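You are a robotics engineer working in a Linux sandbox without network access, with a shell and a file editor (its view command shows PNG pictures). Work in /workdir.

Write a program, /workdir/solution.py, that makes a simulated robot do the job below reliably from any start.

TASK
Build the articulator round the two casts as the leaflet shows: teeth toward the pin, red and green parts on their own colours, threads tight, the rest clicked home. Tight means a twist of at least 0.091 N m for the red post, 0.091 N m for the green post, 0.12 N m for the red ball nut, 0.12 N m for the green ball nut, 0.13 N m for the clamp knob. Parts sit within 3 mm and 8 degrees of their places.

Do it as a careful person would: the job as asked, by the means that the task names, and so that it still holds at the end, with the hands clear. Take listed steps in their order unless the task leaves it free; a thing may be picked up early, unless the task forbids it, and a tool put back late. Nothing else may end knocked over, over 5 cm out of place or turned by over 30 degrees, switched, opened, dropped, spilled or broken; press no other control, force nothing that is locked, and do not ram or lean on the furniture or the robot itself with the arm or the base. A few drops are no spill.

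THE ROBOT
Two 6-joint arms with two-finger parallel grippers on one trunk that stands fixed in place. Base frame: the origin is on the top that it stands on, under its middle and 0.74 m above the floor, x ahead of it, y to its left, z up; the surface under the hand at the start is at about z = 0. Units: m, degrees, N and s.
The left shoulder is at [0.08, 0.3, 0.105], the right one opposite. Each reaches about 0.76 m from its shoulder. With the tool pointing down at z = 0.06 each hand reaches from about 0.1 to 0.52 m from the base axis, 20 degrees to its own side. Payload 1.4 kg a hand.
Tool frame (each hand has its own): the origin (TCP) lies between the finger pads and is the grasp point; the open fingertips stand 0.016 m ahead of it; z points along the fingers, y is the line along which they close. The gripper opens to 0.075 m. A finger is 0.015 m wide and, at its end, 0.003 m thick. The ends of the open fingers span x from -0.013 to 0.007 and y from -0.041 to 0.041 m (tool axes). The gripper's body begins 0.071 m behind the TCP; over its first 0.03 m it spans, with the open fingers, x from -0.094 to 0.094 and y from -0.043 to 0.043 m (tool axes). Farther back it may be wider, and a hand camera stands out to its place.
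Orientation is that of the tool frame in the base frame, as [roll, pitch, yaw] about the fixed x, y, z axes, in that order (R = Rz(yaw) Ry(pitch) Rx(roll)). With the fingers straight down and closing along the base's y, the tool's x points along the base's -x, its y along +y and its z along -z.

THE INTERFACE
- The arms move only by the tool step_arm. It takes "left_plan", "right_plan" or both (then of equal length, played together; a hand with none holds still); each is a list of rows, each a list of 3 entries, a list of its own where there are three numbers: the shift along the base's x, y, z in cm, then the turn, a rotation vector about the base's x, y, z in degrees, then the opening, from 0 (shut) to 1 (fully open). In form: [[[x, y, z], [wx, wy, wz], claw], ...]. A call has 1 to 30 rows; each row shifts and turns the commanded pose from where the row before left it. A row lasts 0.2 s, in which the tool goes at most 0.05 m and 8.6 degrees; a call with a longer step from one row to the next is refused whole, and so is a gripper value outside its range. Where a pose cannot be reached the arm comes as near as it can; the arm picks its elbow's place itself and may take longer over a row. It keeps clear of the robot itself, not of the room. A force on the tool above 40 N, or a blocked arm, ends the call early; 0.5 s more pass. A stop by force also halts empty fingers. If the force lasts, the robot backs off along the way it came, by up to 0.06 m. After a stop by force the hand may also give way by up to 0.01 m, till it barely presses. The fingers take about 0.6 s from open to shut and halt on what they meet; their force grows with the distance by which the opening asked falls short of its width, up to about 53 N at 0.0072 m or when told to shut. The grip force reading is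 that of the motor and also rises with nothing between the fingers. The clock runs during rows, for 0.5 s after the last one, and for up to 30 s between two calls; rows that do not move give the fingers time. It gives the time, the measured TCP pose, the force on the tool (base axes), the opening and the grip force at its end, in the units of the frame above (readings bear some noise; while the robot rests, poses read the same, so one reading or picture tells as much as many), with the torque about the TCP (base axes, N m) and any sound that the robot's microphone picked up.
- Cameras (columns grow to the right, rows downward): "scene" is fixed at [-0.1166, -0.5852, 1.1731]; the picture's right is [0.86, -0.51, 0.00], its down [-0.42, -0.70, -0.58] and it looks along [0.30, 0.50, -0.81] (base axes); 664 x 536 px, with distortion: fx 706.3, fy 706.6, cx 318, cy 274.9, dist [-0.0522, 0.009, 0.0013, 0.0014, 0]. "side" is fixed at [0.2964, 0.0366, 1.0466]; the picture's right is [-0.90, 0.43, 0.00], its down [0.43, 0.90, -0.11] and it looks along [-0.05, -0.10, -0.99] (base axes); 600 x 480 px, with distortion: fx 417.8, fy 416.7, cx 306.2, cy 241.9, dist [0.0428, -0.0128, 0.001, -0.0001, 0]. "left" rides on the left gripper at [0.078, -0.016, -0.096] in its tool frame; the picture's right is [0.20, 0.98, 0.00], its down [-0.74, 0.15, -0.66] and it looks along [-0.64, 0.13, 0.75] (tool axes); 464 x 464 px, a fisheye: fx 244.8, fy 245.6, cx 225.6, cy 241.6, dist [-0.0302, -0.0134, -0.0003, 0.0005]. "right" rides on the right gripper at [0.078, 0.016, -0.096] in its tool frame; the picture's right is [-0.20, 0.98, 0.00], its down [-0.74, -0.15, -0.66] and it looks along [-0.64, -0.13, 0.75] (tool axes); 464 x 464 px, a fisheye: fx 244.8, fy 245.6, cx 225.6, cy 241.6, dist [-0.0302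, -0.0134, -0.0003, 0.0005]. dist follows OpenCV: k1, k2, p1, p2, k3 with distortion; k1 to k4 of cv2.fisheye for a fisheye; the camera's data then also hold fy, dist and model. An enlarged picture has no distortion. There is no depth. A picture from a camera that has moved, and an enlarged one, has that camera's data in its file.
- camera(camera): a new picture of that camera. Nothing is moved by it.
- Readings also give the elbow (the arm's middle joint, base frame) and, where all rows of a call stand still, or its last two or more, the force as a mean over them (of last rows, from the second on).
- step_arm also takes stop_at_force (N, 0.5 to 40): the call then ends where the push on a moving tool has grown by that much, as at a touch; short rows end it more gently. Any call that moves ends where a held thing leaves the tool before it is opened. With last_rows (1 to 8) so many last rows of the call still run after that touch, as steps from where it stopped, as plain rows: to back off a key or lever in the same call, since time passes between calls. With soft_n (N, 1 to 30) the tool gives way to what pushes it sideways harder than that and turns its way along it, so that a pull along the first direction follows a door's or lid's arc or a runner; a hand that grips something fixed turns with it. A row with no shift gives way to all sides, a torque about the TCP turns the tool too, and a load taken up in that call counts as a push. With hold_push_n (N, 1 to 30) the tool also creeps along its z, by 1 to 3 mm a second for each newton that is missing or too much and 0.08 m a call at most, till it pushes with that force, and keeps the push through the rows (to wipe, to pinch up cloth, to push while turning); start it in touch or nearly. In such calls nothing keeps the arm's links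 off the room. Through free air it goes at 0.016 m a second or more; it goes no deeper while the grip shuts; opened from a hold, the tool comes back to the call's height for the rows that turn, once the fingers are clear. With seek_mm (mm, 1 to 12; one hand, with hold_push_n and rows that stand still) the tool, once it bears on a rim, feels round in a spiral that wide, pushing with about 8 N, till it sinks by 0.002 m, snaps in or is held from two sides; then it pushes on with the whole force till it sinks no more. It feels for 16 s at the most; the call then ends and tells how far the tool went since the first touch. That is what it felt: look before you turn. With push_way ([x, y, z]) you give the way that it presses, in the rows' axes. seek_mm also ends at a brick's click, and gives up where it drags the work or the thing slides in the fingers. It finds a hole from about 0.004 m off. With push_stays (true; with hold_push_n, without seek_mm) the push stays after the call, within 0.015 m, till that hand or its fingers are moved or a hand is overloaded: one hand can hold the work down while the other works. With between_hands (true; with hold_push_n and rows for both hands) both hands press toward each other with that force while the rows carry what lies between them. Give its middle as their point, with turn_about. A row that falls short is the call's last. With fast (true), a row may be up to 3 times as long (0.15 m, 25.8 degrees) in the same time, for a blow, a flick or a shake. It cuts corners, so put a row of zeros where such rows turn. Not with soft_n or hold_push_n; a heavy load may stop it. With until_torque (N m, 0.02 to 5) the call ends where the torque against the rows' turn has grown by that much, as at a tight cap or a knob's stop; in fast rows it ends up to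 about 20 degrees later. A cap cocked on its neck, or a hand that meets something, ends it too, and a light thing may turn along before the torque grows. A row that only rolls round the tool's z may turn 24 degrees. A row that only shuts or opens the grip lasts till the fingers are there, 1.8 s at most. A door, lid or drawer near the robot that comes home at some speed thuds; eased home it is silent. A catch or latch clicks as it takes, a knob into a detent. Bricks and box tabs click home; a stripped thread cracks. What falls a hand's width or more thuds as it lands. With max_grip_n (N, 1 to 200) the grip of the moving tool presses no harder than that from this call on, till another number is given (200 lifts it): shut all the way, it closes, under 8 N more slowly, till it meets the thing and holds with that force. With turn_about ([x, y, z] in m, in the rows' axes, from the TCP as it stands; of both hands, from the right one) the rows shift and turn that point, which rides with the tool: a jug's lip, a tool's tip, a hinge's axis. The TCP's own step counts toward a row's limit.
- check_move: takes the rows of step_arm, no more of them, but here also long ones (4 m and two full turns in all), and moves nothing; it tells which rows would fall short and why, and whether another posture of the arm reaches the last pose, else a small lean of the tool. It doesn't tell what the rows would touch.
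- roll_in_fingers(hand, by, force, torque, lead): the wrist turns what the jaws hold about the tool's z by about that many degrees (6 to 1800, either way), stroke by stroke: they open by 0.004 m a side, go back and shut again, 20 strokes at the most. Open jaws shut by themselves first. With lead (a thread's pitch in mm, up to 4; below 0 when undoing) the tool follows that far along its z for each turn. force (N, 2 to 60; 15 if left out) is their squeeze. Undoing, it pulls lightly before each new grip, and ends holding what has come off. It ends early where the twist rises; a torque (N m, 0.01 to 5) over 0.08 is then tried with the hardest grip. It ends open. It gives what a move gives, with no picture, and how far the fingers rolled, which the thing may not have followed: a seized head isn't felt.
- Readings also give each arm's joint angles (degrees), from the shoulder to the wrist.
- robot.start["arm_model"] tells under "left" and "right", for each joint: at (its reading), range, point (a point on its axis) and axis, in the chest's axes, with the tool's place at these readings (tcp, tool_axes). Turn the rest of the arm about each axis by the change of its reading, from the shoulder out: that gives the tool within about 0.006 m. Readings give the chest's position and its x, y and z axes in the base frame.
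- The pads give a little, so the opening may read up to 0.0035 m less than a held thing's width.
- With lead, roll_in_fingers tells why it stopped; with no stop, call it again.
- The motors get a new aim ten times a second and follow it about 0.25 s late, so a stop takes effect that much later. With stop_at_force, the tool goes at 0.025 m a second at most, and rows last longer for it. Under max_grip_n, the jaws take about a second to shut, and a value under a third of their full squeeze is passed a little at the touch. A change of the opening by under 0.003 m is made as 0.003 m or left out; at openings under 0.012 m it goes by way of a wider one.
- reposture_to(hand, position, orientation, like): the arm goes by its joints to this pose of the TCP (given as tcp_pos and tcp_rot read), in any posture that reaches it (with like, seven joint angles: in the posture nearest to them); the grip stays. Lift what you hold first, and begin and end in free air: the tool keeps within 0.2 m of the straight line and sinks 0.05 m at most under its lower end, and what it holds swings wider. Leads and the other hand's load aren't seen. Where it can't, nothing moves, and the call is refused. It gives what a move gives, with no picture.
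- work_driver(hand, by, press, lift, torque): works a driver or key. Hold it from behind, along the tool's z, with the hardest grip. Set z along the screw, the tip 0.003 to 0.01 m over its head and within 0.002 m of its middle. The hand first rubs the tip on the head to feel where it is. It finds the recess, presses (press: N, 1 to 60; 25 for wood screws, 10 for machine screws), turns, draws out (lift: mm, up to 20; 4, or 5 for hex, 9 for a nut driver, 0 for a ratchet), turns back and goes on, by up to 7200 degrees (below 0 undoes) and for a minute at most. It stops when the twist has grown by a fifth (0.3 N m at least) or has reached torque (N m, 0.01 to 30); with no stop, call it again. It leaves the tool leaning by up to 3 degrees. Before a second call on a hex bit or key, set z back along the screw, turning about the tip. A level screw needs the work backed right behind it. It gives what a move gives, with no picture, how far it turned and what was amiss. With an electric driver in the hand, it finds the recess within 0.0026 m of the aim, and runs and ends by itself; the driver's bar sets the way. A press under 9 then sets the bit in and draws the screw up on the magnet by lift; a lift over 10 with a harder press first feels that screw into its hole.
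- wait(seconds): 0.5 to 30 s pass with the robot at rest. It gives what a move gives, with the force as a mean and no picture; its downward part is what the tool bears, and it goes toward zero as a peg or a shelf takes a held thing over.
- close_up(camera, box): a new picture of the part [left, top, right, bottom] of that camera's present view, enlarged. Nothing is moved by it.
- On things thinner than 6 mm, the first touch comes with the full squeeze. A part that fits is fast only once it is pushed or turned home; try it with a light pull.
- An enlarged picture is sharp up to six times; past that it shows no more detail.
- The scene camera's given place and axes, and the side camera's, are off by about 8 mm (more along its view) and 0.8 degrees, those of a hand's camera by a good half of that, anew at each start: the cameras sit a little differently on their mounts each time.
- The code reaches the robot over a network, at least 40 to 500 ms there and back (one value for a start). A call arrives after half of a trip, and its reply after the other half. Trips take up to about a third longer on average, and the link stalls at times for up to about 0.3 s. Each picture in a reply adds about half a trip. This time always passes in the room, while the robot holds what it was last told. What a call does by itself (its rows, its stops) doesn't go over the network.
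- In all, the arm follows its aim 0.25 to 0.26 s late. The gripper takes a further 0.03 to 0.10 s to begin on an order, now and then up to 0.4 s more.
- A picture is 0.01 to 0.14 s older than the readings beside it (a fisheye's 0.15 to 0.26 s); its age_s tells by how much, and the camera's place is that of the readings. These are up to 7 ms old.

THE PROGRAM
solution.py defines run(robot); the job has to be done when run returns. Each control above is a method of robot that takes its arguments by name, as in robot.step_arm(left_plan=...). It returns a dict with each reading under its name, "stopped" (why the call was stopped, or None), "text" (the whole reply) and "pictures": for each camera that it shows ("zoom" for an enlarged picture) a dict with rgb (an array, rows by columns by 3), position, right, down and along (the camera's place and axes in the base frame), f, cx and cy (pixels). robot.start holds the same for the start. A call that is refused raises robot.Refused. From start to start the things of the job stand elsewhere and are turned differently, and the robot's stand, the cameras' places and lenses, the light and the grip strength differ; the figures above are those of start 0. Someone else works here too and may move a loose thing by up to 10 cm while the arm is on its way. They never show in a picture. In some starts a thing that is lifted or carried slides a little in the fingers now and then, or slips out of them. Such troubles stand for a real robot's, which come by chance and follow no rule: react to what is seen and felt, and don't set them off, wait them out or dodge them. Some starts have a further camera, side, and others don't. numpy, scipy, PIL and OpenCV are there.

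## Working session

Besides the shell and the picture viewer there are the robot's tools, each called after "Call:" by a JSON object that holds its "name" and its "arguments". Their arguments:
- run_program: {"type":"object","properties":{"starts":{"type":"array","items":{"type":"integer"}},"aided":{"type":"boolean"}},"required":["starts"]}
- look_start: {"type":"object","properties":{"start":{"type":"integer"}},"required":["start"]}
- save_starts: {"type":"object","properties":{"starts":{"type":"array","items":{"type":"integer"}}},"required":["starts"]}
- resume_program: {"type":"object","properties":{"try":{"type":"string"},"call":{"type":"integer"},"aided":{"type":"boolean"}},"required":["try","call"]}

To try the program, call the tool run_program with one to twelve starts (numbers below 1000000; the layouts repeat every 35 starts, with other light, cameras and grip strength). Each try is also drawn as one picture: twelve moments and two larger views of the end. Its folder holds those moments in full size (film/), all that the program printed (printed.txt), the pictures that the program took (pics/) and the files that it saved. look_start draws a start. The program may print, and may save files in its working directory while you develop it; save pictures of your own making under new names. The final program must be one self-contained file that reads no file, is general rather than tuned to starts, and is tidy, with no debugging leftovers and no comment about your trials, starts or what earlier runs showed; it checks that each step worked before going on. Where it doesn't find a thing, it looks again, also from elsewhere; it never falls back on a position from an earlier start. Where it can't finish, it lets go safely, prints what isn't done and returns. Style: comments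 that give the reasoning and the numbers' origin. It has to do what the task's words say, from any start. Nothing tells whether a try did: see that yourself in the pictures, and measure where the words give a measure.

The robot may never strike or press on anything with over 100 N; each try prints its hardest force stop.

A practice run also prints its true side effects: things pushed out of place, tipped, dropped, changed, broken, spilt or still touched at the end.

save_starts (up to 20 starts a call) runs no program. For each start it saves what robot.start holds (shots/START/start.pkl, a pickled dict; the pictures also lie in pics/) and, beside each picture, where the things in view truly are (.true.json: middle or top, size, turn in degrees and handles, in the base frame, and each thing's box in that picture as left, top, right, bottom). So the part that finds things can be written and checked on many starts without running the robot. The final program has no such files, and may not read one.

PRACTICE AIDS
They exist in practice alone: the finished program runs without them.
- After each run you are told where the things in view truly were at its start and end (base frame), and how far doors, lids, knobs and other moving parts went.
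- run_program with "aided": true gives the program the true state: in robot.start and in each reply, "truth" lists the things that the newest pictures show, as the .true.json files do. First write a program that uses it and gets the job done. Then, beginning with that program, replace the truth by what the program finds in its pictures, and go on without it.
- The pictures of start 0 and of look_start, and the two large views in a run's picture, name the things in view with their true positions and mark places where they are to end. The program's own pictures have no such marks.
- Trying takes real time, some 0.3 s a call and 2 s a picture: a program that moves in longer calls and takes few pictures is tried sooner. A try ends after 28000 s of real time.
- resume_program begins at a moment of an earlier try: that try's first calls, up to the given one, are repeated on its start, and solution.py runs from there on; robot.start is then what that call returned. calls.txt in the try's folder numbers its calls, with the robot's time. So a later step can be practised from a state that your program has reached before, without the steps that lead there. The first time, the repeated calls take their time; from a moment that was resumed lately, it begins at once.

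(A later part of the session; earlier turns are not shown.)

```bash
cd /workdir; cat src/66_plan.py
```

```text
# ======================================================================================
# Planning: which hand takes a part and how, where it is set down if it has to change hands or be
# turned over, and which way the arm goes. Prices are in units of "somewhat awkward".
# ======================================================================================

FINGER_PLAY = 5 * MM                                    # between an open finger and the part
SWEEP_PLAY = 5 * MM                                     # more opening, for swinging back round a part
DRAW = 0.035                                            # straight up, this frees the guide pin from its sleeve
SHORT = 4 * MM                                          # the last aiming is done this far above a touch
REGRIP = 4.0                                            # the price of setting a part down on the way

Move = namedtuple("Move", "arm take width place final")  # take: the grip; place: the part's pose after it


def opening_for(width):
    return np.minimum(width + 2 * FINGER_PLAY, FULL_OPENING)


def leans(grips):
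    return np.arccos(-grips.pose[:, 2, 2].clip(-1, 1))


def spun(part, T):
    """The poses that look the same as T. The first of a round part has its y level."""
    first = math.atan2(T[2, 1], T[2, 0]) if part.spins == ROUND else 0.0
    return T @ pose(rotation=rot(np.outer(first + np.arange(part.spins) * 2 * math.pi / part.spins, Z)))


def tool_prices(bench, arm, part, places, grips, widths, lift, exact=True):
    """The price of each of the grips on a part that has the pose of the same number; the hand must
    also be able to rise by lift. Unless exact, nothing but the bench top counts as in the way."""
    tools = places @ grips
    prices = np.full(len(tools), np.inf)
    keep = np.flatnonzero(tools[:, 2, 2] < -0.25)
    q = inverse(arm.side, tools[keep])
    room = np.minimum(arm.room(q), arm.room(inverse(arm.side, shifted(tools[keep], Z * lift))))
    keep, q, room = (array[room > 2 * DEG] for array in (keep, q, room))
    local = finger_spheres(opening_for(widths[keep]))
    fingers, hand = placed(tools[keep], local), placed(tools[keep], hand_spheres(arm.side))
    low, bulk = ((spheres[..., 2] - spheres[..., 3]).min(-1) for spheres in (fingers, hand))
    fine = (low > 0.8 * MM) & (bulk > 3 * MM)
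    keep, q, room, local, fingers, bulk = (array[fine] for array in (keep, q, room, local, fingers, bulk))
    if not len(keep):
        return prices
    tilt = np.arccos(-tools[keep, 2, 2].clip(-1, 1))
    reach = np.linalg.norm((tools[keep, :3, 3] - ARM_BASE[arm.side])[:, :2], axis=1)
    price = (tilt / (45 * DEG)) ** 2 + 2 * ramp(room, 12 * DEG, 2 * DEG) ** 2 + (np.abs(reach - 0.3) / 0.2) ** 2
    price += 0.3 * (q[:, 4] / (45 * DEG)) ** 2 + 3 * ramp(arm.from_shunned(q), 35 * DEG, 10 * DEG)
    if exact:
        touch = bench.clearance(fingers, [part])
        beside = np.min([bench.clearance(fingers + (0, 0, rise, 0), [part]) for rise in (0.005, 0.02, 0.04)], 0)
        own = apply(grips[keep], local[..., :3])
        own = (part.shape.distance(own.reshape(-1, 3)).reshape(own.shape[:2]) - local[..., 3]).min(1)
        things, robot = bench.arm_clearances(arm, q, local, bench.robot_besides(arm, arm.partner.parking), [part])
        bulk = np.minimum(things, robot - SELF_GAP)
        price += 3 * ramp(beside, 6 * MM, 0) ** 2 + 8 * ramp(robot, SHYNESS + CAP, SELF_GAP)
        price[(np.minimum(touch, beside) < 0.6 * MM) | (own < FINGER_PLAY - 1.5 * MM) | (bulk < 3 * MM)] = np.inf
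    prices[keep] = price + 3 * ramp(bulk, CAP, 0) ** 2
    return prices


def grip_prices(bench, part, T, lift, wanted=None, exact=True):
    """For each arm and each grip on a part at T: the price, and the pose like T that it is had at."""
    places, grips = spun(part, T), part.grips
    prices = np.full((len(bench.arms), len(places), len(grips.pose)), np.inf)
    for number, arm in enumerate(bench.arms):
        asked = np.ones(prices.shape[1:], bool) if wanted is None else np.tile(wanted[number], (len(places), 1))
        # The pads must close on the part's sides at about the same height.
        asked &= np.abs(places[:, 2, :3] @ grips.pose[:, :3, 1].T) < (0.2 if part.spins == ROUND else 0.75)
        spin, grip = np.nonzero(asked)
        if len(spin) and np.linalg.norm(T[:2, 3] - ARM_BASE[arm.side][:2]) < 0.75:
            prices[number, spin, grip] = tool_prices(bench, arm, part, places[spin], grips.pose[grip],
                                                     grips.width[grip], lift, exact)
    return prices.min(1), places[prices.argmin(1)]


def price_when_due(bench, part, T):
    """The price of taking a part from T once all the parts before it are built in."""
    earlier = [(other, other.parent, other.value) for other in bench.parts[:bench.parts.index(part)] if not other.home]
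    for other, _, _ in earlier:
        other.parent, other.value, other.home = bench.frame, other.seat, True
    price = grip_prices(bench, part, T, DRAW)[0].min()
    for other, parent, value in earlier:
        other.parent, other.value, other.home = parent, value, False
    return price


def gets_hemmed_in(bench, part):
    """Whether the articulator, as it grows, will make a part much harder to take than it is now."""
    later = price_when_due(bench, part, part.T)
    return later > REGRIP and later >= grip_prices(bench, part, part.T, DRAW)[0].min() + REGRIP


def free_places(bench, part):
    """Poses in which a part can be set down on bare bench, each with the price of its being cramped."""
    room = bench.room
    taken = room.taken | room.outline(bench.located([part]), 0)
    free = cv2.distanceTransform((~taken).astype(np.uint8), cv2.DIST_L2, 5) * room.CELL

    def free_at(points):
        cells = room.cells(points).round().astype(int).clip(0, np.subtract(room.shape, 1))
        return free[cells[..., 0], cells[..., 1]]
    spots = at_height(np.mgrid[0.08:0.45:0.012, -0.55:0.55:0.012].reshape(2, -1).T, 0)
    worth = np.minimum(free_at(spots), part.shape.radius + 0.035) - 0.06 * np.hypot(spots[:, 0] - 0.24, spots[:, 1])
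    places = []
    for _ in range(7):
        spot = spots[worth.argmax()]
        worth[np.linalg.norm(spots - spot, axis=1) < 0.07] = -1
        for up, price in part.layings:
            turns = 1 if abs(up[2]) > 0.999 and part.spins == ROUND else 8
            for T in shifted(part.resting(up, np.arange(turns) * 2 * math.pi / turns), spot):
                gap = free_at(apply(T, part.shape.spheres[:, :3])).min()
                if gap > 0.012:
                    places.append((T, price + 2 * ramp(gap, 0.035, 0.012)))
    return places


def plan_move(bench, part, seat):
    """The first move of the cheapest way to bring a part to its seat, or without a seat just out of the
    way; None if there is none."""
    grips = part.grips
    start, start_poses = grip_prices(bench, part, part.T, DRAW)
    start = start + grips.price

    def move(total, poses, final):
        arm, grip = np.unravel_index(total.argmin(), total.shape)
        return Move(bench.arms[arm], inv(part.T) @ start_poses[arm, grip] @ grips.pose[grip], grips.width[grip],
                    poses[arm, grip] @ grips.pose[grip], final)
    if np.isinf(start.min()):
        return None
    goal = np.full(start.shape, np.inf)
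    if seat is not None:
        goal, goal_poses = grip_prices(bench, part, seat, part.travel + SHORT)
        # A leaning hand sees the seat badly, and its soft wrist cannot push straight down.
        goal += (leans(grips) / (22 * DEG)) ** 2
        direct = start + goal
        if direct.min() <= start.min() + (goal + grips.price).min() + REGRIP:
            return move(direct, goal_poses, True) if np.isfinite(direct.min()) else None
    # Each free place is first priced roughly, and exactly once it comes out as the best first stop.
    places = free_places(bench, part)
    stops = np.array([grip_prices(bench, part, T, DRAW, exact=False)[0] + price for T, price in places])
    exact = {}
    while len(places):
        ahead, onward = goal, np.zeros(len(places))
        for _ in range(3 if seat is not None else 0):
            onward = (stops + ahead + grips.price).min((1, 2)) + REGRIP
            ahead = np.minimum(goal, (stops + onward[:, None, None]).min(0))
        totals = (start + stops).min((1, 2)) + onward
        best = totals.argmin()
        if totals[best] >= (start + goal).min():
            break
        if best in exact:
            return move(start + stops[best], exact[best], False)
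        T, price = places[best]
        prices, exact[best] = grip_prices(bench, part, T, DRAW)
        stops[best] = prices + price + (price_when_due(bench, part, T) if seat is None else 0)
    return move(start + goal, goal_poses, True) if np.isfinite((start + goal).min()) else None


def plan_push(bench, part):
    """The arm, and the most upright tool pose that has the shut fingertips on top of a mounted part."""
    spins, tips = np.meshgrid(np.arange(ROUND) * 2 * math.pi / ROUND, np.arange(-30, 31, 7.5) * DEG)
    axes = rot(np.outer(spins, Z)) @ rot(np.outer(tips, Y)) @ TOOL_DOWN
    pushes = pose(part.shape.high[2] * Z - axes @ TIP, axes)
    prices = np.array([tool_prices(bench, arm, part, part.T[None], shifted(pushes, Z * (SHORT + 2 * MM)),
                                   np.full(len(pushes), -2 * FINGER_PLAY), SHORT) for arm in bench.arms])
    arm, number = np.unravel_index((prices + (tips.ravel() / (10 * DEG)) ** 2).argmin(), prices.shape)
    if np.isinf(prices.min()):
        raise Setback(f"no hand can push the {part.name}")
    return bench.arms[arm], pushes[number]


def drawn_up(q, lean, wrist):
    """The same bearing with the forearm rising a little, so that the hand is 0.2 m or more up."""
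    return np.array([q[0], lean * DEG, (69 - lean) * DEG, wrist * DEG, 0, q[5]])


def plan_route(bench, arm, goal, needed=True):
    """A joint path to the goal that keeps clear of everything, by way of drawn-up postures if need be.
    Where the goal is needed, a path with less room to spare will do."""
    start = arm.wrist.q
    routes = [(start, goal)]
    for lean, wrist in itertools.product((-30, -10, 15), (80, 45)):
        first, last = drawn_up(start, lean, wrist), drawn_up(goal, lean, wrist)
        routes += [(start, (first + last) / 2, goal), (start, first, goal), (start, last, goal), (start, first, last, goal)]
    for rise in (0.04, 0.09):
        first, last = (inverse_leaning(arm.side, shifted(forward(arm.side, q), Z * rise)) for q in (start, goal))
        if arm.room(np.array([first, last])).min() > 0:
            middle = drawn_up((start + goal) / 2, -10, 60)
            routes += [(start, first, last, goal), (start, first, middle, last, goal), (start, last, goal),
                       (start, first, goal)]
    routes.sort(key=lambda route: np.linalg.norm(np.diff(route, axis=0), axis=1).sum())
    # Where none of these will do, as between the other arm and the articulator, one picked at random may.
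    for scatter in np.random.default_rng(0).normal(0, 18 * DEG, (25 * needed, 2, 6)):
        first, last = np.clip((start, goal) + scatter, JOINT_LOW + 10 * DEG, JOINT_HIGH - 10 * DEG)
        routes += [(start, first, drawn_up(goal, -20, 60), goal), (start, drawn_up(start, -20, 60), last, goal),
                   (start, first, last, goal)]
    best, least = None, -np.inf
    for stations in routes:
        path = joint_line(*stations)
        gaps = bench.moving_clearances(arm, path)
        # The ends are as close to things as they are; from there the gap has to widen.
        tips = forward(arm.side, path)[:, :3, 3]
        due = [gaps[:, [end]] - 3 * MM + 0.15 * np.linalg.norm(tips - tips[end], axis=1) for end in (0, -1)]
        spare = (gaps - np.minimum(np.minimum(*due), CAP - 2 * MM)).min()
        if spare >= 0:
            return path
        if needed and spare > least and gaps[0].min() > min(gaps[0, 0], gaps[0, -1], 6 * MM) - 2 * MM:
            best, least = path, spare
    if best is None:
        raise Setback("there is no free way for the arm")
    return best


def edges_shown(bench, arm, q, part, spheres):
    """How much of the edges near the foot of a part, and of what carries it, an arm's camera would see."""
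    tool = forward(arm.side, q)
    view = View(np.zeros((8, 8, 3)), 800, (0, 0), Node(tool @ arm.camera.mount.value), 1.0)
    view.blockers = np.vstack([spheres, placed(tool, PALM_SPHERES)])
    # The fingers are taken as 6 mm more and less open too, since the hand stops only near its goal.
    bodies = [body for body in bench.bodies() if body not in arm.fingers] + [
        Body(body.shape, tool @ shifted(body.value, Y * shift)) for body in arm.fingers for shift in (-6 * MM, 6 * MM)]
    amounts = []
    for body in (part, part.on):
        edges = Edges(view, body, list(dict.fromkeys(bodies + [body])), 12.0, everywhere=True)
        nearness = np.exp(-np.linalg.norm(apply(body.T, edges.points) - part.T[:3, 3], axis=1) / 0.06)
        amounts.append(edges.due @ nearness / edges.scale)
    return amounts


def plan_viewpoint(bench, arm, part, other_sight, later):
    """The way to a new posture from which an arm's camera sees the foot of a part and its seat as much across
    another line of sight as may be, clear of the spheres that the other arm will fill later. Or None."""
    def clear_of_other(q):
        bulk = [arm.ends(q), placed(forward(arm.side, q), hand_spheres(arm.side)), link_spheres(arm.side, q)]
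        return gap_between(np.concatenate(bulk, 1), later)
    foot = part.T[:3, 3]
    bearing = math.atan2(*(foot - ARM_BASE[arm.side])[1::-1])
    q = np.random.default_rng(0).uniform((-55, -50, 40, -75, -65, -105), (55, 75, 168, 80, 65, 105), (20000, 6)) * DEG
    q[:, 0] += bearing
    cameras = forward(arm.side, q) @ arm.camera.mount.value
    eyes = cameras[:, :3, 3]
    distance, sights = np.linalg.norm(foot - eyes, axis=1), unit(foot - eyes)
    # Enlarged six times, a pixel is 0.7 mrad; nearer than 0.2 m the shapes' own errors matter more.
    doubt = np.hypot(distance, 0.2) / (np.linalg.norm(np.cross(sights, other_sight), axis=1) + 0.05)
    doubt *= 1 + 2 * (sights[:, 2] + 0.35) ** 2         # heights show best from 20 degrees over the level
    doubt[((sights * cameras[:, :3, 2]).sum(1) < math.cos(35 * DEG)) | (distance < 0.13) | (arm.room(q) < 5 * DEG)
          | (np.linalg.norm(eyes - arm.camera.T[:3, 3], axis=1) < 0.08)] = np.inf
    best = np.argsort(doubt)[:min(800, np.isfinite(doubt).sum())]
    if len(best):
        best = best[(clear_of_other(q[best]) > 0.055) & (bench.moving_clearances(arm, q[best]).min(0) > 0.017)][:90]
    if not len(best):
        return None
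    spheres = np.vstack([STAND_SPHERES, arm.partner.spheres(arm.partner.wrist.q)])
    shown = np.array([edges_shown(bench, arm, q[k], part, spheres) for k in best])
    shown = shown / (shown.max(0) + 1e-9) + (0.01, 0.2)
    free = np.array([(bench.room.distance(np.linspace(eyes[k], foot, 40)[:-6]) > 0).all() for k in best])
    best = best[np.argsort(doubt[best] / (shown[:, 0] * np.sqrt(shown[:, 1]) * (0.1 + free)))]
    for k, needed in [(k, False) for k in best[:12]] + [(k, True) for k in best[:4]]:
        with contextlib.suppress(Setback):
            path = plan_route(bench, arm, q[k], needed)
            if clear_of_other(path).min() > 0.035:      # so that the way back stays open too
                return path
    return None


def plan_putting_down(bench, arm):
    """The move that sets down what an arm holds, in the grip that it has. If the part has slid, the
    fingertips may stand out below it, and it has to drop by that much."""
    part, free = arm.load, free_places(bench, arm.load)
    for drop, exact in ((2 * MM, True), (8 * MM, True), (8 * MM, False), (20 * MM, False)):
        options = []
        for T, price in free:
            places = shifted(spun(part, T), Z * drop)
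            grips = np.tile(inv(part.value), (len(places), 1, 1))
            prices = tool_prices(bench, arm, part, places, grips, np.full(len(places), arm.held_width + 4 * MM), DRAW, exact)
            options.append((price + prices.min(), places[prices.argmin()] @ grips[0]))
        price, place = min(options, key=lambda option: option[0], default=(np.inf, None))
        if np.isfinite(price):
            return Move(arm, inv(part.value), arm.held_width, place, False)
    raise Setback(f"there is no room to put the {part.name} down")


def plan_strokes(bench, part, seat):
    """The arm, width and tool poses of the longest sweep that turns a seated part clockwise."""
    grips, best = part.grips, None
    upright = np.flatnonzero(leans(grips) < 16 * DEG)
    places = seat @ pose(rotation=rot(np.outer(-np.arange(72) * 5 * DEG, Z)))
    for arm, grip in itertools.product(bench.arms, upright):
        many = np.tile(grips.pose[grip], (72, 1, 1))
        prices = tool_prices(bench, arm, part, places, many, np.full(72, grips.width[grip] + SWEEP_PLAY), 2 * MM)
        first = np.argmax(prices)                       # joint 6 cannot make a whole turn, so there is a gap
        runs, count = ndimage.label(np.roll(prices, -first) < 4.5)
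        for number in range(1, count + 1):
            spins = (np.flatnonzero(runs == number) + first) % 72
            spins = spins[max(0, len(spins) - 41) // 2:][:41]
            worth = len(spins) / 12 - prices[spins].mean() - grips.price[grip] - 8.5 * leans(grips)[grip]
            if len(spins) > 5 and (best is None or worth > best[0]):
                best = worth, arm, grips.width[grip], places[spins] @ grips.pose[grip]
    if best is None:
        raise Setback("no hand can turn the " + part.name)
    return best[1:]
```

```bash
cd /workdir; cat src/70_hands.py src/80_job.py
```

```text
# ======================================================================================
# Handling parts. Every touch is aimed by a picture that shows the hand and the part together.
# ======================================================================================

STANDOFF = 0.035                                        # from where a part or a seat is first looked at
PAD_GIVE = 4.5 * MM                                     # the task allows the pads 3.5 mm
# A held part may slide, mostly along the pads and round the line of closing (tool axes).
SLIDE = np.array([2 * MM, 0.3 * MM, 2 * MM, 0.6 * DEG, 4 * DEG, 0.6 * DEG])


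def twin_near(part, T, like):
    """Of the poses that look the same as T, the one that is nearest to another."""
    turn, step = yaw_of(inv(T) @ like), 2 * math.pi / part.spins
    return T @ pose(rotation=rot(Z * (turn if part.spins == ROUND else round(turn / step) * step)))


def top_of(part):
    return apply(part.T, part.shape.hull)[:, 2].max()


class Hands:
    def __init__(self, bench):
        self.bench, self.belief = bench, bench.belief

    def check_load(self, arm):
        part = arm.load
        if part is not None and arm.width < arm.held_width - PAD_GIVE:
            self.let_go(arm)
            part.score = 0.0
            raise Setback(f"the {part.name} is not in the fingers")

    def go(self, arm, path, **options):
        done = arm.follow(path, **options)
        self.check_load(arm)
        if not done:
            reached = np.linalg.norm(path - arm.wrist.q, axis=1).argmin()
            arm.shunned.append(path[min(reached + 4, len(path) - 1)])
            raise Setback("the arm was stopped")

    def rise(self, arm, height):
        self.go(arm, arm.line_to(shifted(arm.wrist.T, Z * height)), speed=0.012)

    def descend(self, arm, T):
        """Lines the tool up over a pose before it goes down to it."""
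        over = shifted(T, Z * max(arm.wrist.T[2, 3] - T[2, 3], 0))
        if np.linalg.norm(difference(over, arm.wrist.T)[:2]) > 4 * MM and over[2, 3] > T[2, 3] + 3 * MM:
            self.go(arm, arm.line_to(over), speed=0.008)
        self.go(arm, arm.line_to(T), speed=0.008)

    def park(self, arm):
        if np.abs(arm.wrist.q - arm.parking).max() > 6 * DEG:
            self.go(arm, plan_route(self.bench, arm, arm.parking))

    def travel(self, arm, q):
        if not arm.room(q) > -2 * DEG:
            raise Setback("the arm does not reach")
        self.park(arm.partner)
        self.go(arm, plan_route(self.bench, arm, q))

    @staticmethod
    def above(arm, part, T):
        """The posture straight above a tool pose in which the fingertips are clear of a part."""
        return inverse_leaning(arm.side, shifted(T, Z * max(top_of(part) + 0.012 - apply(T, TIP)[2], STANDOFF)))

    def see(self, camera, groups, points, margin=0.012):
        """Fits each group to a new picture of the points. Tells for each whether it was found."""
        view = self.bench.look(camera, points, margin)
        # The fingers' width vouches for a held part, so less of its edges will do.
        least = [0.7 * FOUND if isinstance(group[0].parent, Wrist) else FOUND for group in groups]
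        return [view is not None and (self.bench.observe(view, group, share) or 0) >= share
                for group, share in zip(groups, least)]

    def see_part(self, arm, part):
        doubt = math.sqrt(np.trace(self.belief.doubt(part, arm.camera)[:3, :3]))
        return self.see(arm.camera, [[part]], apply(part.T, part.shape.hull), 0.008 + 2 * doubt)[0]

    def see_load(self, arm):
        for scale in (1, 3):
            self.belief.loosen(arm.load, scale * SLIDE)
            if self.see_part(arm, arm.load):
                return
        raise Setback(f"the {arm.load.name} cannot be made out in the fingers")

    def close_in(self, arm, goal, point, watch, tolerance, radius):
        """Stops just above the tool pose goal(), and sets the other joints so that joint 2 alone will bring
        a point (tool axes) and all within a radius of it there. Returns the angle for joint 2."""
        self.descend(arm, shifted(goal(), Z * SHORT))
        for tries_left in range(4, -1, -1):
            watch()
            here, there = apply(arm.wrist.T, point), apply(goal(), point)
            turns = arm.fine_turns(here, there - here, difference(goal(), arm.wrist.T)[5])
            others = turns * (1, 0, 1, 1, 1, 1)
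            step = arm.point_jacobian(here) @ others
            if not tries_left or np.linalg.norm(step[:2]) + abs(step[5]) * radius < tolerance:
                break
            if np.linalg.norm(step[:3]) > 6 * MM:
                self.descend(arm, shifted(goal(), Z * SHORT))
            else:
                if here[2] + min(step[2], 0) - there[2] < 1.5 * MM:
                    others[1] = turns[1] + SHORT / arm.point_jacobian(here)[2, 1]
                arm.creep(others)
        return turns[1]

    def approach(self, move, part):
        """Goes above a part and looks at it. Tells whether the move that was planned still suits."""
        arm, before = move.arm, part.T
        arm.opening = float(opening_for(move.width))
        self.travel(arm, self.above(arm, part, part.T @ move.take))
        self.bench.allow_for_nudge(part)
        if not self.see_part(arm, part):
            part.score = 0.0
            part.duds.append(part.T[:3, 3])
            raise Setback(f"the {part.name} is not where it was")
        self.bench.reconsider(arm.camera, part)
        self.bench.rest_on_support(part)
        if part.spins == ROUND:                         # pictures tell nothing of its spin
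            part.value = twin_near(part, part.T, before)
        step = difference(part.T @ move.take, before @ move.take)
        return np.linalg.norm(step[:3]) < 7 * MM and np.linalg.norm(step[3:]) < 8 * DEG

    def pick(self, move, part):
        arm = move.arm
        angle = self.close_in(arm, lambda: part.T @ move.take, TIP, lambda: self.see_part(arm, part), 0.9 * MM, 0.01)
        arm.creep(angle * np.eye(6)[1])
        arm.set_grip(0, max_grip_n=200)
        arm.load, arm.held_width, part.turned, part.cramped = part, move.width, 0.0, 0
        self.belief.hand_over(part, arm.wrist)
        # Closing centres the part and squares it to the pads; it hardly moves it along them.
        self.belief.loosen(part, [1 * MM, 3 * MM, 0.7 * MM, 2 * DEG, 1.5 * DEG, 2 * DEG])
        self.check_load(arm)
        if arm.width > move.width + 3 * MM:
            self.let_go(arm)
            raise Setback(f"the fingers have not closed on the {part.name}")
        if part.spins == ROUND:
            site, line = apply(part.T, part.shape.middle * Z), arm.wrist.T[:3, 1]
            self.belief.state(part, site, line, (arm.wrist.T[:3, 3] - site) @ line, 0.7 * MM, arm.wrist)
        self.rise(arm, DRAW + 5 * MM)
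        self.see_load(arm)

    def let_go(self, arm, parent=None):
        part, arm.load = arm.load, None
        arm.set_grip(opening_for(arm.held_width))
        self.belief.hand_over(part, parent)
        self.belief.loosen(part, np.repeat([1.5 * MM, 2 * DEG], 3))

    def withdraw(self, arm, part):
        self.rise(arm, max(top_of(part) + 0.012 - apply(arm.wrist.T, TIP)[2], 0.03))

    def set_down(self, move, part):
        arm, place = move.arm, move.place @ inv(move.take)
        self.travel(arm, inverse_leaning(arm.side, shifted(move.place, Z * STANDOFF)))
        self.belief.loosen(part, SLIDE)
        self.see_part(arm, part)
        self.descend(arm, shifted(twin_near(part, place, part.T) @ inv(part.value), Z * SHORT))
        corners, tips = apply(part.T, part.shape.hull), placed(arm.wrist.T, finger_spheres(arm.width))
        drop = min(corners[:, 2].min(), (tips[:, 2] - tips[:, 3]).min()) + 1 * MM
        arm.sink(-drop / arm.point_jacobian(corners.mean(0))[2, 1])
        arm.relax()
        self.let_go(arm)
        self.withdraw(arm, part)
        self.belief.loosen(part, np.repeat([4 * MM, 5 * DEG], 3))
        if not self.see_part(arm, part):
            part.score = 0.0
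            raise Setback(f"the {part.name} has not stayed where it was put")
        self.bench.rest_on_support(part)


# ======================================================================================
# The job.
# ======================================================================================

ATTEMPTS = 10


def vantage(arm, point):
    """A posture high over the bench, from which the hand's camera looks down at a point."""
    way = point - ARM_BASE[arm.side]
    return drawn_up((math.atan2(way[1], way[0]), 0, 0, 0, 0, 0), np.interp(np.hypot(*way[:2]), (0.2, 0.45), (-32, 15)), 83)


class Job(Fitter):
    def __init__(self, robot):
        super().__init__(Bench(robot))
        self.move = None                                # the one that was begun last

    def look_over(self, camera, tile, parts=None, thorough=False):
        view = self.bench.look(camera, np.vstack([tile + square_around(TILE - 0.01), tile + 0.1 * Z]))
        if view is not None:
            self.bench.recheck(view)
            self.bench.search(view, tile, parts or self.bench.missing(), thorough)

    def survey(self):
        bench = self.bench
        for arm in bench.arms:
            tips = [(FINGER_FRONT * MM, way * (arm.width / 2 + out), z) for way in (-1, 1)
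                    for out, z in ((0, 0.016), (0.016, -0.035))]
            self.see(arm.camera, [arm.fingers], apply(arm.wrist.T, tips))
            arm.follow(joint_line(arm.wrist.q, drawn_up(arm.wrist.q, 15, 83), arm.parking))
        tiles = sorted(TILES, key=lambda tile: np.hypot(1.5 * (tile[0] - 0.3), tile[1]))
        for camera in bench.fixed[::-1]:
            bench.glimpse(camera)
            for tile in tiles:
                if camera.sees(tile):
                    self.look_over(camera, tile)
        for arm in bench.arms:
            own = [tile for tile in TILES if tile[1] * ARM_BASE[arm.side][1] > 0
                   and np.linalg.norm((tile - ARM_BASE[arm.side])[:2]) > 0.12]
            for tile in sorted(own, key=lambda tile: -vantage(arm, tile)[0] * ARM_BASE[arm.side][1]):
                arm.follow(joint_line(arm.wrist.q, vantage(arm, tile)))
                self.look_over(arm.camera, tile)
                bench.glimpse(arm.camera)
            arm.follow(joint_line(arm.wrist.q, arm.parking))
        bench.turn_rack()
        bench.room.carve(bench.located())
        for part in bench.located():
            part.score *= not bench.room.on_leaflet(part.T)
        bench.frame.home = True

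    def find(self, part):
        """Seeks a part that is not where it was: nearby first, and in its usual ways of lying first."""
        bench = self.bench
        near = part.T[:3, 3] * (1, 1, 0)
        tiles = [near] + sorted(TILES, key=lambda tile: np.linalg.norm(tile - near))
        for count, thorough in ((5, False), (7, True), (len(tiles), False), (len(tiles), True)):
            for tile in tiles[:count]:
                arm = bench.arms[int(tile[1] < 0)]
                if np.linalg.norm((tile - ARM_BASE[arm.side])[:2]) < 0.15:
                    arm = arm.partner
                self.travel(arm, vantage(arm, tile))
                for camera in [arm.camera, *bench.fixed]:
                    if part.score < SURE and camera.sees(tile):
                        self.look_over(camera, tile, [part], thorough)
                if part.score >= SURE:
                    break
            if part.score >= (LIKELY if thorough else SURE):
                bench.reconsider(arm.camera, part)
                return bench.room.forget([part])
        raise Setback(f"the {part.name} is nowhere to be seen")

    def find_articulator(self):
        """What has been built so far hides the lower frame, so it is sought as one thing."""
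        bench, shape = self.bench, Shape()
        for part in bench.assembly():
            shape.include(part.shape, part.seat[:3, 3])
        whole = Part("articulator", shape.finish(), BLUE, (0, 0, 0))
        whole.value = bench.frame.value
        self.find(whole)
        bench.frame.value, bench.frame.score = whole.value, whole.score
        self.belief.add(bench.frame, free_spread(whole.T, 5 * MM, 0.5 * MM))
        bench.room.forget(bench.assembly())

    def carry(self, part, seat):
        """Picks a part up, and sets it down again unless the hold suits its seat. Tells whether a hold is
        possible at all."""
        move = plan_move(self.bench, part, seat)
        if move is not None:
            self.move = move
            if self.approach(move, part):
                self.pick(move, part)
                if not move.final:
                    self.set_down(move, part)
        return move is not None

    def fetch(self, part, early=False):
        """Gets a part into a hold that suits its seat, first clearing away what lies on or against it.
        If it is early for that, the part is only seen to lie where it can be taken later."""
        bench = self.bench
        for _ in range(12):
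            if part.score < LIKELY:
                self.find(part)
            if early and not gets_hemmed_in(bench, part):
                return
            riders = bench.touching(bench.frame, -3 * MM * Z, 0) + bench.touching(part, -3 * MM * Z, 0)
            if (any(self.carry(other, None) for other in riders if other is not part)
                    or self.carry(part, None if early else seat_of(part))):
                if self.move.arm.load is part:
                    return
            elif part.cramped < 2 or not any(self.carry(other, None) for other in bench.touching(part, 0, 0.03)):
                if part.cramped == 3:
                    part.score *= early                 # perhaps it does not lie as it seemed to
                    part.duds.append(part.T[:3, 3])
                    raise Setback(f"no hand can take the {part.name}")
                part.cramped += 1
                bench.room.give_way(part.T[:3, 3])
        raise Setback(f"the {part.name} cannot be brought into a hold that suits")

    def make_room(self):
        """Moves parts that lie close to the lower frame while the hands can still reach across it."""
        for part in self.bench.parts[3:]:
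            if part.score >= LIKELY and np.linalg.norm((part.T - self.bench.frame.T)[:2, 3]) < 0.25:
                try:
                    self.fetch(part, early=True)
                except Setback:
                    self.finish()
        self.finish()

    def install(self, part):
        bench, cameras = self.bench, None
        if bench.frame.score < LIKELY:
            self.find_articulator()
        if part.parent is not bench.frame:
            if not isinstance(part.parent, Wrist):
                self.fetch(part)
            cameras = self.mate(self.move, part)
        arm = self.move.arm
        # A click is proof enough, and so is a part that the fingers have felt at its seat in two strokes.
        if not (part.clicked or part.turned > 1.5 * FIRM_STROKE):
            self.check_seat(arm, part, SEATED if part.loose else part.travel, cameras)
        self.park(arm.partner)
        if part.thread:
            self.tighten(part)
        elif not part.loose:
            for _ in range(2):
                arm = arm if part.clicked else self.push_home(part)
            if not part.clicked:                        # if it is down, it has been clicked home unheard
                self.check_seat(arm, part, 1.5 * MM)
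                self.park(arm.partner)
        bench.settle(part)
        part.home = True

    def clear_hands(self, keep=None):
        """Gets the hands away from whatever they are at, and empties them of all but one part."""
        bench = self.bench
        for arm in bench.arms:
            arm.relax()
            if arm.load is not None and on_pegs(arm.load):
                self.let_go(arm, bench.frame)
            # Whatever the fingers are round, or have put a part into, straight up is the way out.
            for _ in range(3):
                if bench.moving_clearances(arm, arm.wrist.q[None])[0, 0] < 0.012:
                    with contextlib.suppress(Setback):
                        self.rise(arm, 0.025)
        for arm in sorted(bench.arms, key=lambda arm: bool(self.move and arm is self.move.arm)):
            if arm.load not in (None, keep):
                self.set_down(plan_putting_down(bench, arm), arm.load)
            if arm.load is None:
                self.park(arm)

    def persist(self, part):
        for arm in self.bench.arms:
            arm.shunned.clear()
        for attempt in range(ATTEMPTS):
            try:
                if attempt:
                    self.clear_hands(keep=part if attempt % 2 and self.move and self.move.final else None)
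                return self.install(part)
            except Setback as setback:
                print(f"{part.name}, attempt {attempt + 1}: {setback}")
                for arm in self.bench.arms:             # so that it is done in another way the next time
                    if np.abs(arm.wrist.q - arm.parking).max() > 20 * DEG:
                        arm.shunned.append(arm.wrist.q)
        raise Setback(f"the {part.name} could not be fitted")

    def finish(self):
        for _ in range(3):
            with contextlib.suppress(Setback):
                return self.clear_hands()


def run(robot):
    job = Job(robot)
    try:
        job.survey()
        job.make_room()
        for part in job.bench.parts[1:]:
            job.persist(part)
    except Setback as setback:
        print("Given up:", setback)
    job.finish()
    left = [part.name for part in job.bench.parts[1:] if not part.home]
    print("Not done: " + ", ".join(left) if left else "The articulator is built.")
```

```bash
cd /workdir; cat src/74_fit.py
```

```text
# ======================================================================================
# Fitting parts to the articulator. A peg's chamfer forgives 1.3 mm, and one camera is less sure than
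# that along its line of sight, so the idle hand watches from the side.
# ======================================================================================

SEATED = 2.6 * MM                                       # the task allows 3 mm
CLICK_FORCES = 6 * np.arange(1, 7)                      # N: the task's push fits take up to about 25
PITCH = 1 * MM                                          # a post takes four turns for its 4 mm
PAD_FRICTION = 0.46                                     # from the torque at which a gripped post slips
RUNNING_GRIP = 14                                       # N: twice what turns a free thread without slip
SLIPPING_TWIST = 0.5                                    # N m: a firm grip gives way here, and spares the thread
IDLE_TWIST, TWIST_MARGIN = 0.2, 0.08                    # N m: the most that friction feigns, and twice its noise
FIRM_STROKE = 40 * DEG


def seat_of(part):
    return part.on.T @ inv(part.on.seat) @ part.seat


def height_of(part):
    return part.T[2, 3] - seat_of(part)[2, 3]


def off_centre(part, point=(0, 0, 0)):
    return np.linalg.norm((apply(part.T, point) - apply(seat_of(part), point))[:2])


def on_pegs(part):
    return (part.on.home and off_centre(part) < 2.5 * MM and part.T[2, 2] > 0.98
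            and -3 * MM < height_of(part) < part.stages[-1] - 1 * MM)


def turns_left(part):
    return part.thread / PITCH * 2 * math.pi - part.turned


class Fitter(Hands):
    def see_seat(self, part, *cameras):
        """Looks at a part and at the articulator round its seat. Tells how often each was found."""
        self.bench.start_afresh()
        self.belief.loosen(part, 0.6 * SLIDE if isinstance(part.parent, Wrist) else np.repeat([1.5 * MM, 1 * DEG], 3))
        found = []
        for camera in cameras:
            seat = seat_of(part)[:3, 3]
            points = np.vstack([apply(part.T, part.shape.hull).clip(seat - 0.07, seat + 0.07),
                                part.T[:3, 3] + square_around(0.025), seat + square_around(0.035) - 0.02 * Z])
            found.append(self.see(camera, [self.bench.assembly([part]), [part]], points))
        return np.sum(found, 0)[::-1]

    def see_mounted(self, arm, part):
        self.bench.start_afresh()
        self.bench.settle(part, height_of(part))
        points = np.vstack([apply(part.T, part.shape.hull), seat_of(part)[:3, 3] + square_around(0.03)])
        return self.see(arm.camera, [self.bench.assembly([part]) + [part]], points)[0]

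    def see_articulator(self, camera, screw=None):
        """A wide look, for when the camera has just come or the frame may have been pushed, or have been
        dragged clockwise round a screw. Tells whether it was found."""
        bench, frame = self.bench, self.bench.frame
        before, pivot = frame.value, (screw or frame).T[:3, 3]

        def share_at(turn):
            frame.value = pose(pivot, rot(Z * turn * DEG)) @ shifted(before, -pivot)
            found, count = fit(self.belief, view, bench.assembly(), bench.bodies(), rounds=2).sum(0)
            self.belief.reject()
            return found / (count + 5) - 0.001 * abs(turn)
        for attempt in range(1 if screw else 0, 3):
            bench.allow_for_nudge(frame)
            view = bench.look(camera, np.vstack([apply(part.T, part.shape.hull) for part in bench.assembly()]), 0.015)
            if view is None:
                break
            least = FOUND + 0.02 if attempt else SURE
            if attempt:
                share_at(max((0, 6, -6, -12, -18, -24, -30)[:7 if screw else 4], key=share_at))
            if (bench.observe(view, bench.assembly(), least, rounds=2) or 0) >= least:
                return True
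            frame.value = before
            if attempt:
                bench.doubt_camera(camera)
        return False

    def need_articulator(self, *cameras):
        """No hand goes down to the articulator, and nothing is judged by it, unless it has been seen."""
        if not any(self.see_articulator(camera) for camera in cameras):
            self.bench.frame.score = 0.0
            raise Setback("the articulator is not where it was")

    def witnesses(self, arm, part, drop=0.0):
        """Brings the other hand to watch a part, out of the way of this one as it goes down by drop and
        up again. Returns the cameras that there are to watch with."""
        other, sight = arm.partner, unit(part.T[:3, 3] - arm.camera.T[:3, 3])
        later = [inverse_leaning(arm.side, shifted(arm.wrist.T, Z * rise)) for rise in (-drop, -drop / 2, 0, 0.04)]
        later = np.vstack([spheres(q) for q in later if not np.isnan(q).any() for spheres in (arm.spheres, arm.ends)])
        for _ in range(3):
            path = plan_viewpoint(self.bench, other, part, sight, later)
            if path is None:
                break
            self.go(other, path)
            other.relax()
            if self.see_articulator(other.camera) and self.see_seat(part, other.camera).all():
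                return [other.camera, arm.camera]
            other.shunned.append(other.wrist.q)
        return [other.camera, arm.camera, *self.bench.fixed]

    def mate(self, move, part):
        """Brings a held part down over its pegs as far as it goes, and leaves it there. Returns the cameras."""
        arm = move.arm

        def goal(height, offset=0.0):
            return shifted(twin_near(part, seat_of(part), move.place @ part.value), Z * height + offset) @ inv(part.value)

        def watch():
            if not self.see_seat(part, *cameras)[1]:
                self.need_articulator(*cameras)
        # A guide pin that has been taken up again is still in its sleeve.
        entered = off_centre(part) < 0.012 and 0 < height_of(part) < part.travel - 0.02
        if not entered:
            self.travel(arm, inverse_leaning(arm.side, goal(part.travel + 0.025)))
            self.see_load(arm)
            self.need_articulator(arm.camera, *self.bench.fixed)
            self.descend(arm, goal(part.travel + 0.012))
        cameras = self.witnesses(arm, part, height_of(part))
        watch()
        clicks = arm.clicks
        for stage in part.stages[entered:]:
            # Twice where the pictures say, and then round about that place.
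            for offset in at_height(np.vstack([np.zeros((2, 2)), circle(1.3 * MM, 5)]), 0):
                angle = self.close_in(arm, lambda: goal(stage, offset), part.value[:3, 3], watch, 0.45 * MM,
                                      0.0 if part.spins == ROUND else 0.7 * part.shape.radius)
                foot = part.T[:3, 3]
                arm.sink(angle - min(stage - part.thread, 7 * MM) / arm.point_jacobian(foot)[2, 1], arm.bias_for(foot, -3 * Z))
                self.check_load(arm)
                watch()
                if arm.clicks > clicks or height_of(part) < stage - 1.5 * MM:
                    break
                self.rise(arm, 0.008)
                self.see_load(arm)
            else:
                raise Setback(f"the {part.name} does not go on")
        if part.stages[-1] > 0.03:
            self.lower_plumb(arm, part, goal, watch)
        elif part.stages[-1] - part.thread > 10 * MM:
            self.go(arm, arm.line_to(goal(part.thread)), speed=0.004, push=(part.T[:3, 3], -2 * Z))
        if not (part.thread or part.loose) and arm.wrist.T[2, 2] < -math.cos(20 * DEG):
            self.press(arm, part.T[:3, 3], CLICK_FORCES[:4], clicks)    # any harder, and it slides in the fingers
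        arm.ease_off()
        self.let_go(arm, self.bench.frame)
        self.withdraw(arm, part)
        part.clicked = arm.clicks > clicks
        return cameras

    def lower_plumb(self, arm, part, goal, watch):
        """The guide pin can lean by 4 degrees in its sleeve, and its point skids if it is pressed on the
        table. So it goes down in steps, till it is seen to hang true just over the table."""
        for height in [0.06, 0.035] + [0.014, 0.003] * 4:
            if height < height_of(part) or height == 0.014:
                self.go(arm, arm.line_to(goal(height)), speed=0.006)
                watch()
            if height == 0.003 and off_centre(part) < 1.8 * MM:
                return

    @staticmethod
    def press(arm, point, forces, clicks):
        """Pushes straight down at a point, harder and harder till more than so many clicks have been heard."""
        start, second = arm.wrist.reading, np.eye(6)[1]
        for force in forces:
            aim = np.where(second, arm.wrist.reading + arm.lag(second), start + arm.resting_lead())
            aim += arm.bias_for(point, -force * Z)
            if arm.clicks > clicks or not arm.send([(aim + inverse(arm.side, arm.aim)) / 2, aim, aim]):
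                break

    def check_seat(self, arm, part, highest, cameras=None):
        """Makes sure that a part sits on its pegs, no higher than that over its seat. If it does not seem
        to, it is looked at from elsewhere too before it counts as lying loose."""
        for attempt in range(4):
            if attempt == 2 or cameras is None:
                cameras = self.witnesses(arm, part)
            seen, framed = self.see_seat(part, *cameras)
            if seen and framed and on_pegs(part) and height_of(part) < highest:
                return self.bench.settle(part, max(height_of(part), 0))
            if not framed:
                self.need_articulator(*cameras)
            self.belief.loosen(part, np.repeat([3 * MM, 6 * DEG], 3))
        self.belief.hand_over(part, None)
        raise Setback(f"the {part.name} does not sit on its pegs")

    def push_home(self, part):
        """Presses on top of a part with the shut fingers. Returns the arm."""
        arm, push = plan_push(self.bench, part)
        push = inv(seat_of(part)) @ part.T @ push
        arm.opening = 0.0
        self.travel(arm, self.above(arm, part, seat_of(part) @ push))
        self.need_articulator(arm.camera, *self.bench.fixed)
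        angle = self.close_in(arm, lambda: seat_of(part) @ push, TIP, lambda: self.see_mounted(arm, part), 0.8 * MM, 0.0)
        clicks, tip = arm.clicks, apply(arm.wrist.T, TIP)
        arm.sink(angle - 2 * MM / arm.point_jacobian(tip)[2, 1], arm.bias_for(tip, -3 * Z))
        self.press(arm, apply(arm.wrist.T, TIP), CLICK_FORCES, clicks)
        arm.ease_off()
        part.clicked = arm.clicks > clicks
        self.withdraw(arm, part)
        return arm

    def stroke(self, arm, part, width, angle, push=0, limit=None):
        """Turns a part clockwise with one grip. A firm stroke also pushes, which keeps the frame from
        turning along, and reads the twist till it has twice been over a limit. Returns these readings."""
        opening, axis, twists = arm.opening, seat_of(part)[:3, 3], []
        arm.set_grip(0, max_grip_n=SLIPPING_TWIST / (PAD_FRICTION * width) if push else RUNNING_GRIP)
        if abs(arm.width - width) > PAD_GIVE:
            arm.set_grip(opening)
            raise Setback(f"the fingers have missed the {part.name}")
        turns = np.linspace(0, angle, 2 + int(angle / (5.1 * DEG)))
        tools = pose(axis - np.outer(turns / (2 * math.pi), Z * PITCH), rot(np.outer(-turns, Z))) @ shifted(arm.wrist.T, -axis)
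        path = inverse(arm.side, tools)
        last = max(1, np.cumprod(arm.room(path) > -1 * DEG).sum() - 1)
        if push:
            for last in range(1, last + 1):
                arm.follow(path[last - 1:last + 1], speed=0.012, push=(axis, -push * Z))
                # The torque that is reported takes in the friction of the big joints, and the wind-up of
                # joint 6 takes in any sideways push; their mean is good to 0.04 N m.
                wind_up = (arm.lead() - arm.bias_for(axis, -push * Z))[5]
                twists.append((arm.torque[2] + STIFFNESS[5] * wind_up) / 2)
                if np.greater(twists, limit).sum() == 2:
                    break
        else:
            arm.follow(path[:last + 1], push=(axis, 0 * Z))
        part.turned += turns[last] + difference(tools[last], arm.wrist.T)[5]
        arm.ease_off()
        arm.set_grip(opening)
        self.bench.settle(part, max(turns_left(part), 0) / (2 * math.pi) * PITCH)
        return np.sort(twists)

    def tighten(self, part):
        """Screws a part down in strokes: a light grip runs it nearly home by the count of its turns, and a
        firm one goes on till the twist has risen by more than the task asks in two strokes on end."""
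        frame = self.bench.frame
        arm, width, tools = plan_strokes(self.bench, part, seat_of(part))
        sweep = shifted(tools, -seat_of(part)[:3, 3])
        # With the fingers in the arm's plane, the friction of joints 2 and 3 does not show as a twist.
        middle = np.abs(inverse(arm.side, tools[:max(1, len(tools) - 8)])[:, 5] + FIRM_STROKE / 2).argmin()

        def tool(number):
            return shifted(sweep[number], seat_of(part)[:3, 3] + Z * max(turns_left(part), 0) / (2 * math.pi) * PITCH)

        def swing_to(number):
            """Goes round the part with open fingers, and looks to set them right again."""
            path = inverse(arm.side, shifted(tool(slice(None)), Z * MM))
            now = np.abs(path[:, 5] - arm.wrist.q[5]).argmin()
            self.go(arm, path[np.linspace(now, number, 2 + abs(number - now)).round().astype(int)], speed=0.12, fast=True)
            if self.see_mounted(arm, part):
                here, there = apply(arm.wrist.T, TIP), apply(tool(number), TIP)
                if np.linalg.norm(there - here) > 1.5 * MM:
                    arm.creep(arm.fine_turns(here, there - here, 0) * (1, 1, 1, 1, 1, 0))
        arm.opening = float(opening_for(width + SWEEP_PLAY))
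        self.travel(arm, self.above(arm, part, tool(middle)))
        self.need_articulator(arm.camera, *self.bench.fixed)
        arm.creep(self.close_in(arm, lambda: tool(middle), TIP, lambda: self.see_mounted(arm, part), 1 * MM, 0.0) * np.eye(6)[1])
        push, hard = 12, 0
        idle = min(np.median(self.stroke(arm, part, width, FIRM_STROKE, push, 2 * IDLE_TWIST)), IDLE_TWIST)
        for _ in range(60):
            if turns_left(part) > 30 * DEG:
                swing_to(0)
                self.stroke(arm, part, width, min(turns_left(part) - 20 * DEG, (len(sweep) - 1) * 5 * DEG))
        for _ in range(20):                             # two whole turns, in case the light grip has slipped
            swing_to(middle)
            heading, enough = yaw_of(frame.T), idle + part.twist + TWIST_MARGIN
            twists = self.stroke(arm, part, width, FIRM_STROKE, push, enough)
            if twists[-1] > enough - TWIST_MARGIN:
                self.see_articulator(arm.camera, part)
            # Where the frame turns along the thread is at its end, and only a harder push gives more twist.
            dragged = wrapped(heading - yaw_of(frame.T)) > 8 * DEG
            push = min(push + 4 * dragged, 20)
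            hard = hard + 1 if twists[-2:][0] > enough - 0.7 * TWIST_MARGIN * dragged else 0
            if hard == 2:
                self.withdraw(arm, part)
                frame.score *= self.see_articulator(arm.camera, part)
                return
        raise Setback(f"the {part.name} does not get tight")
```

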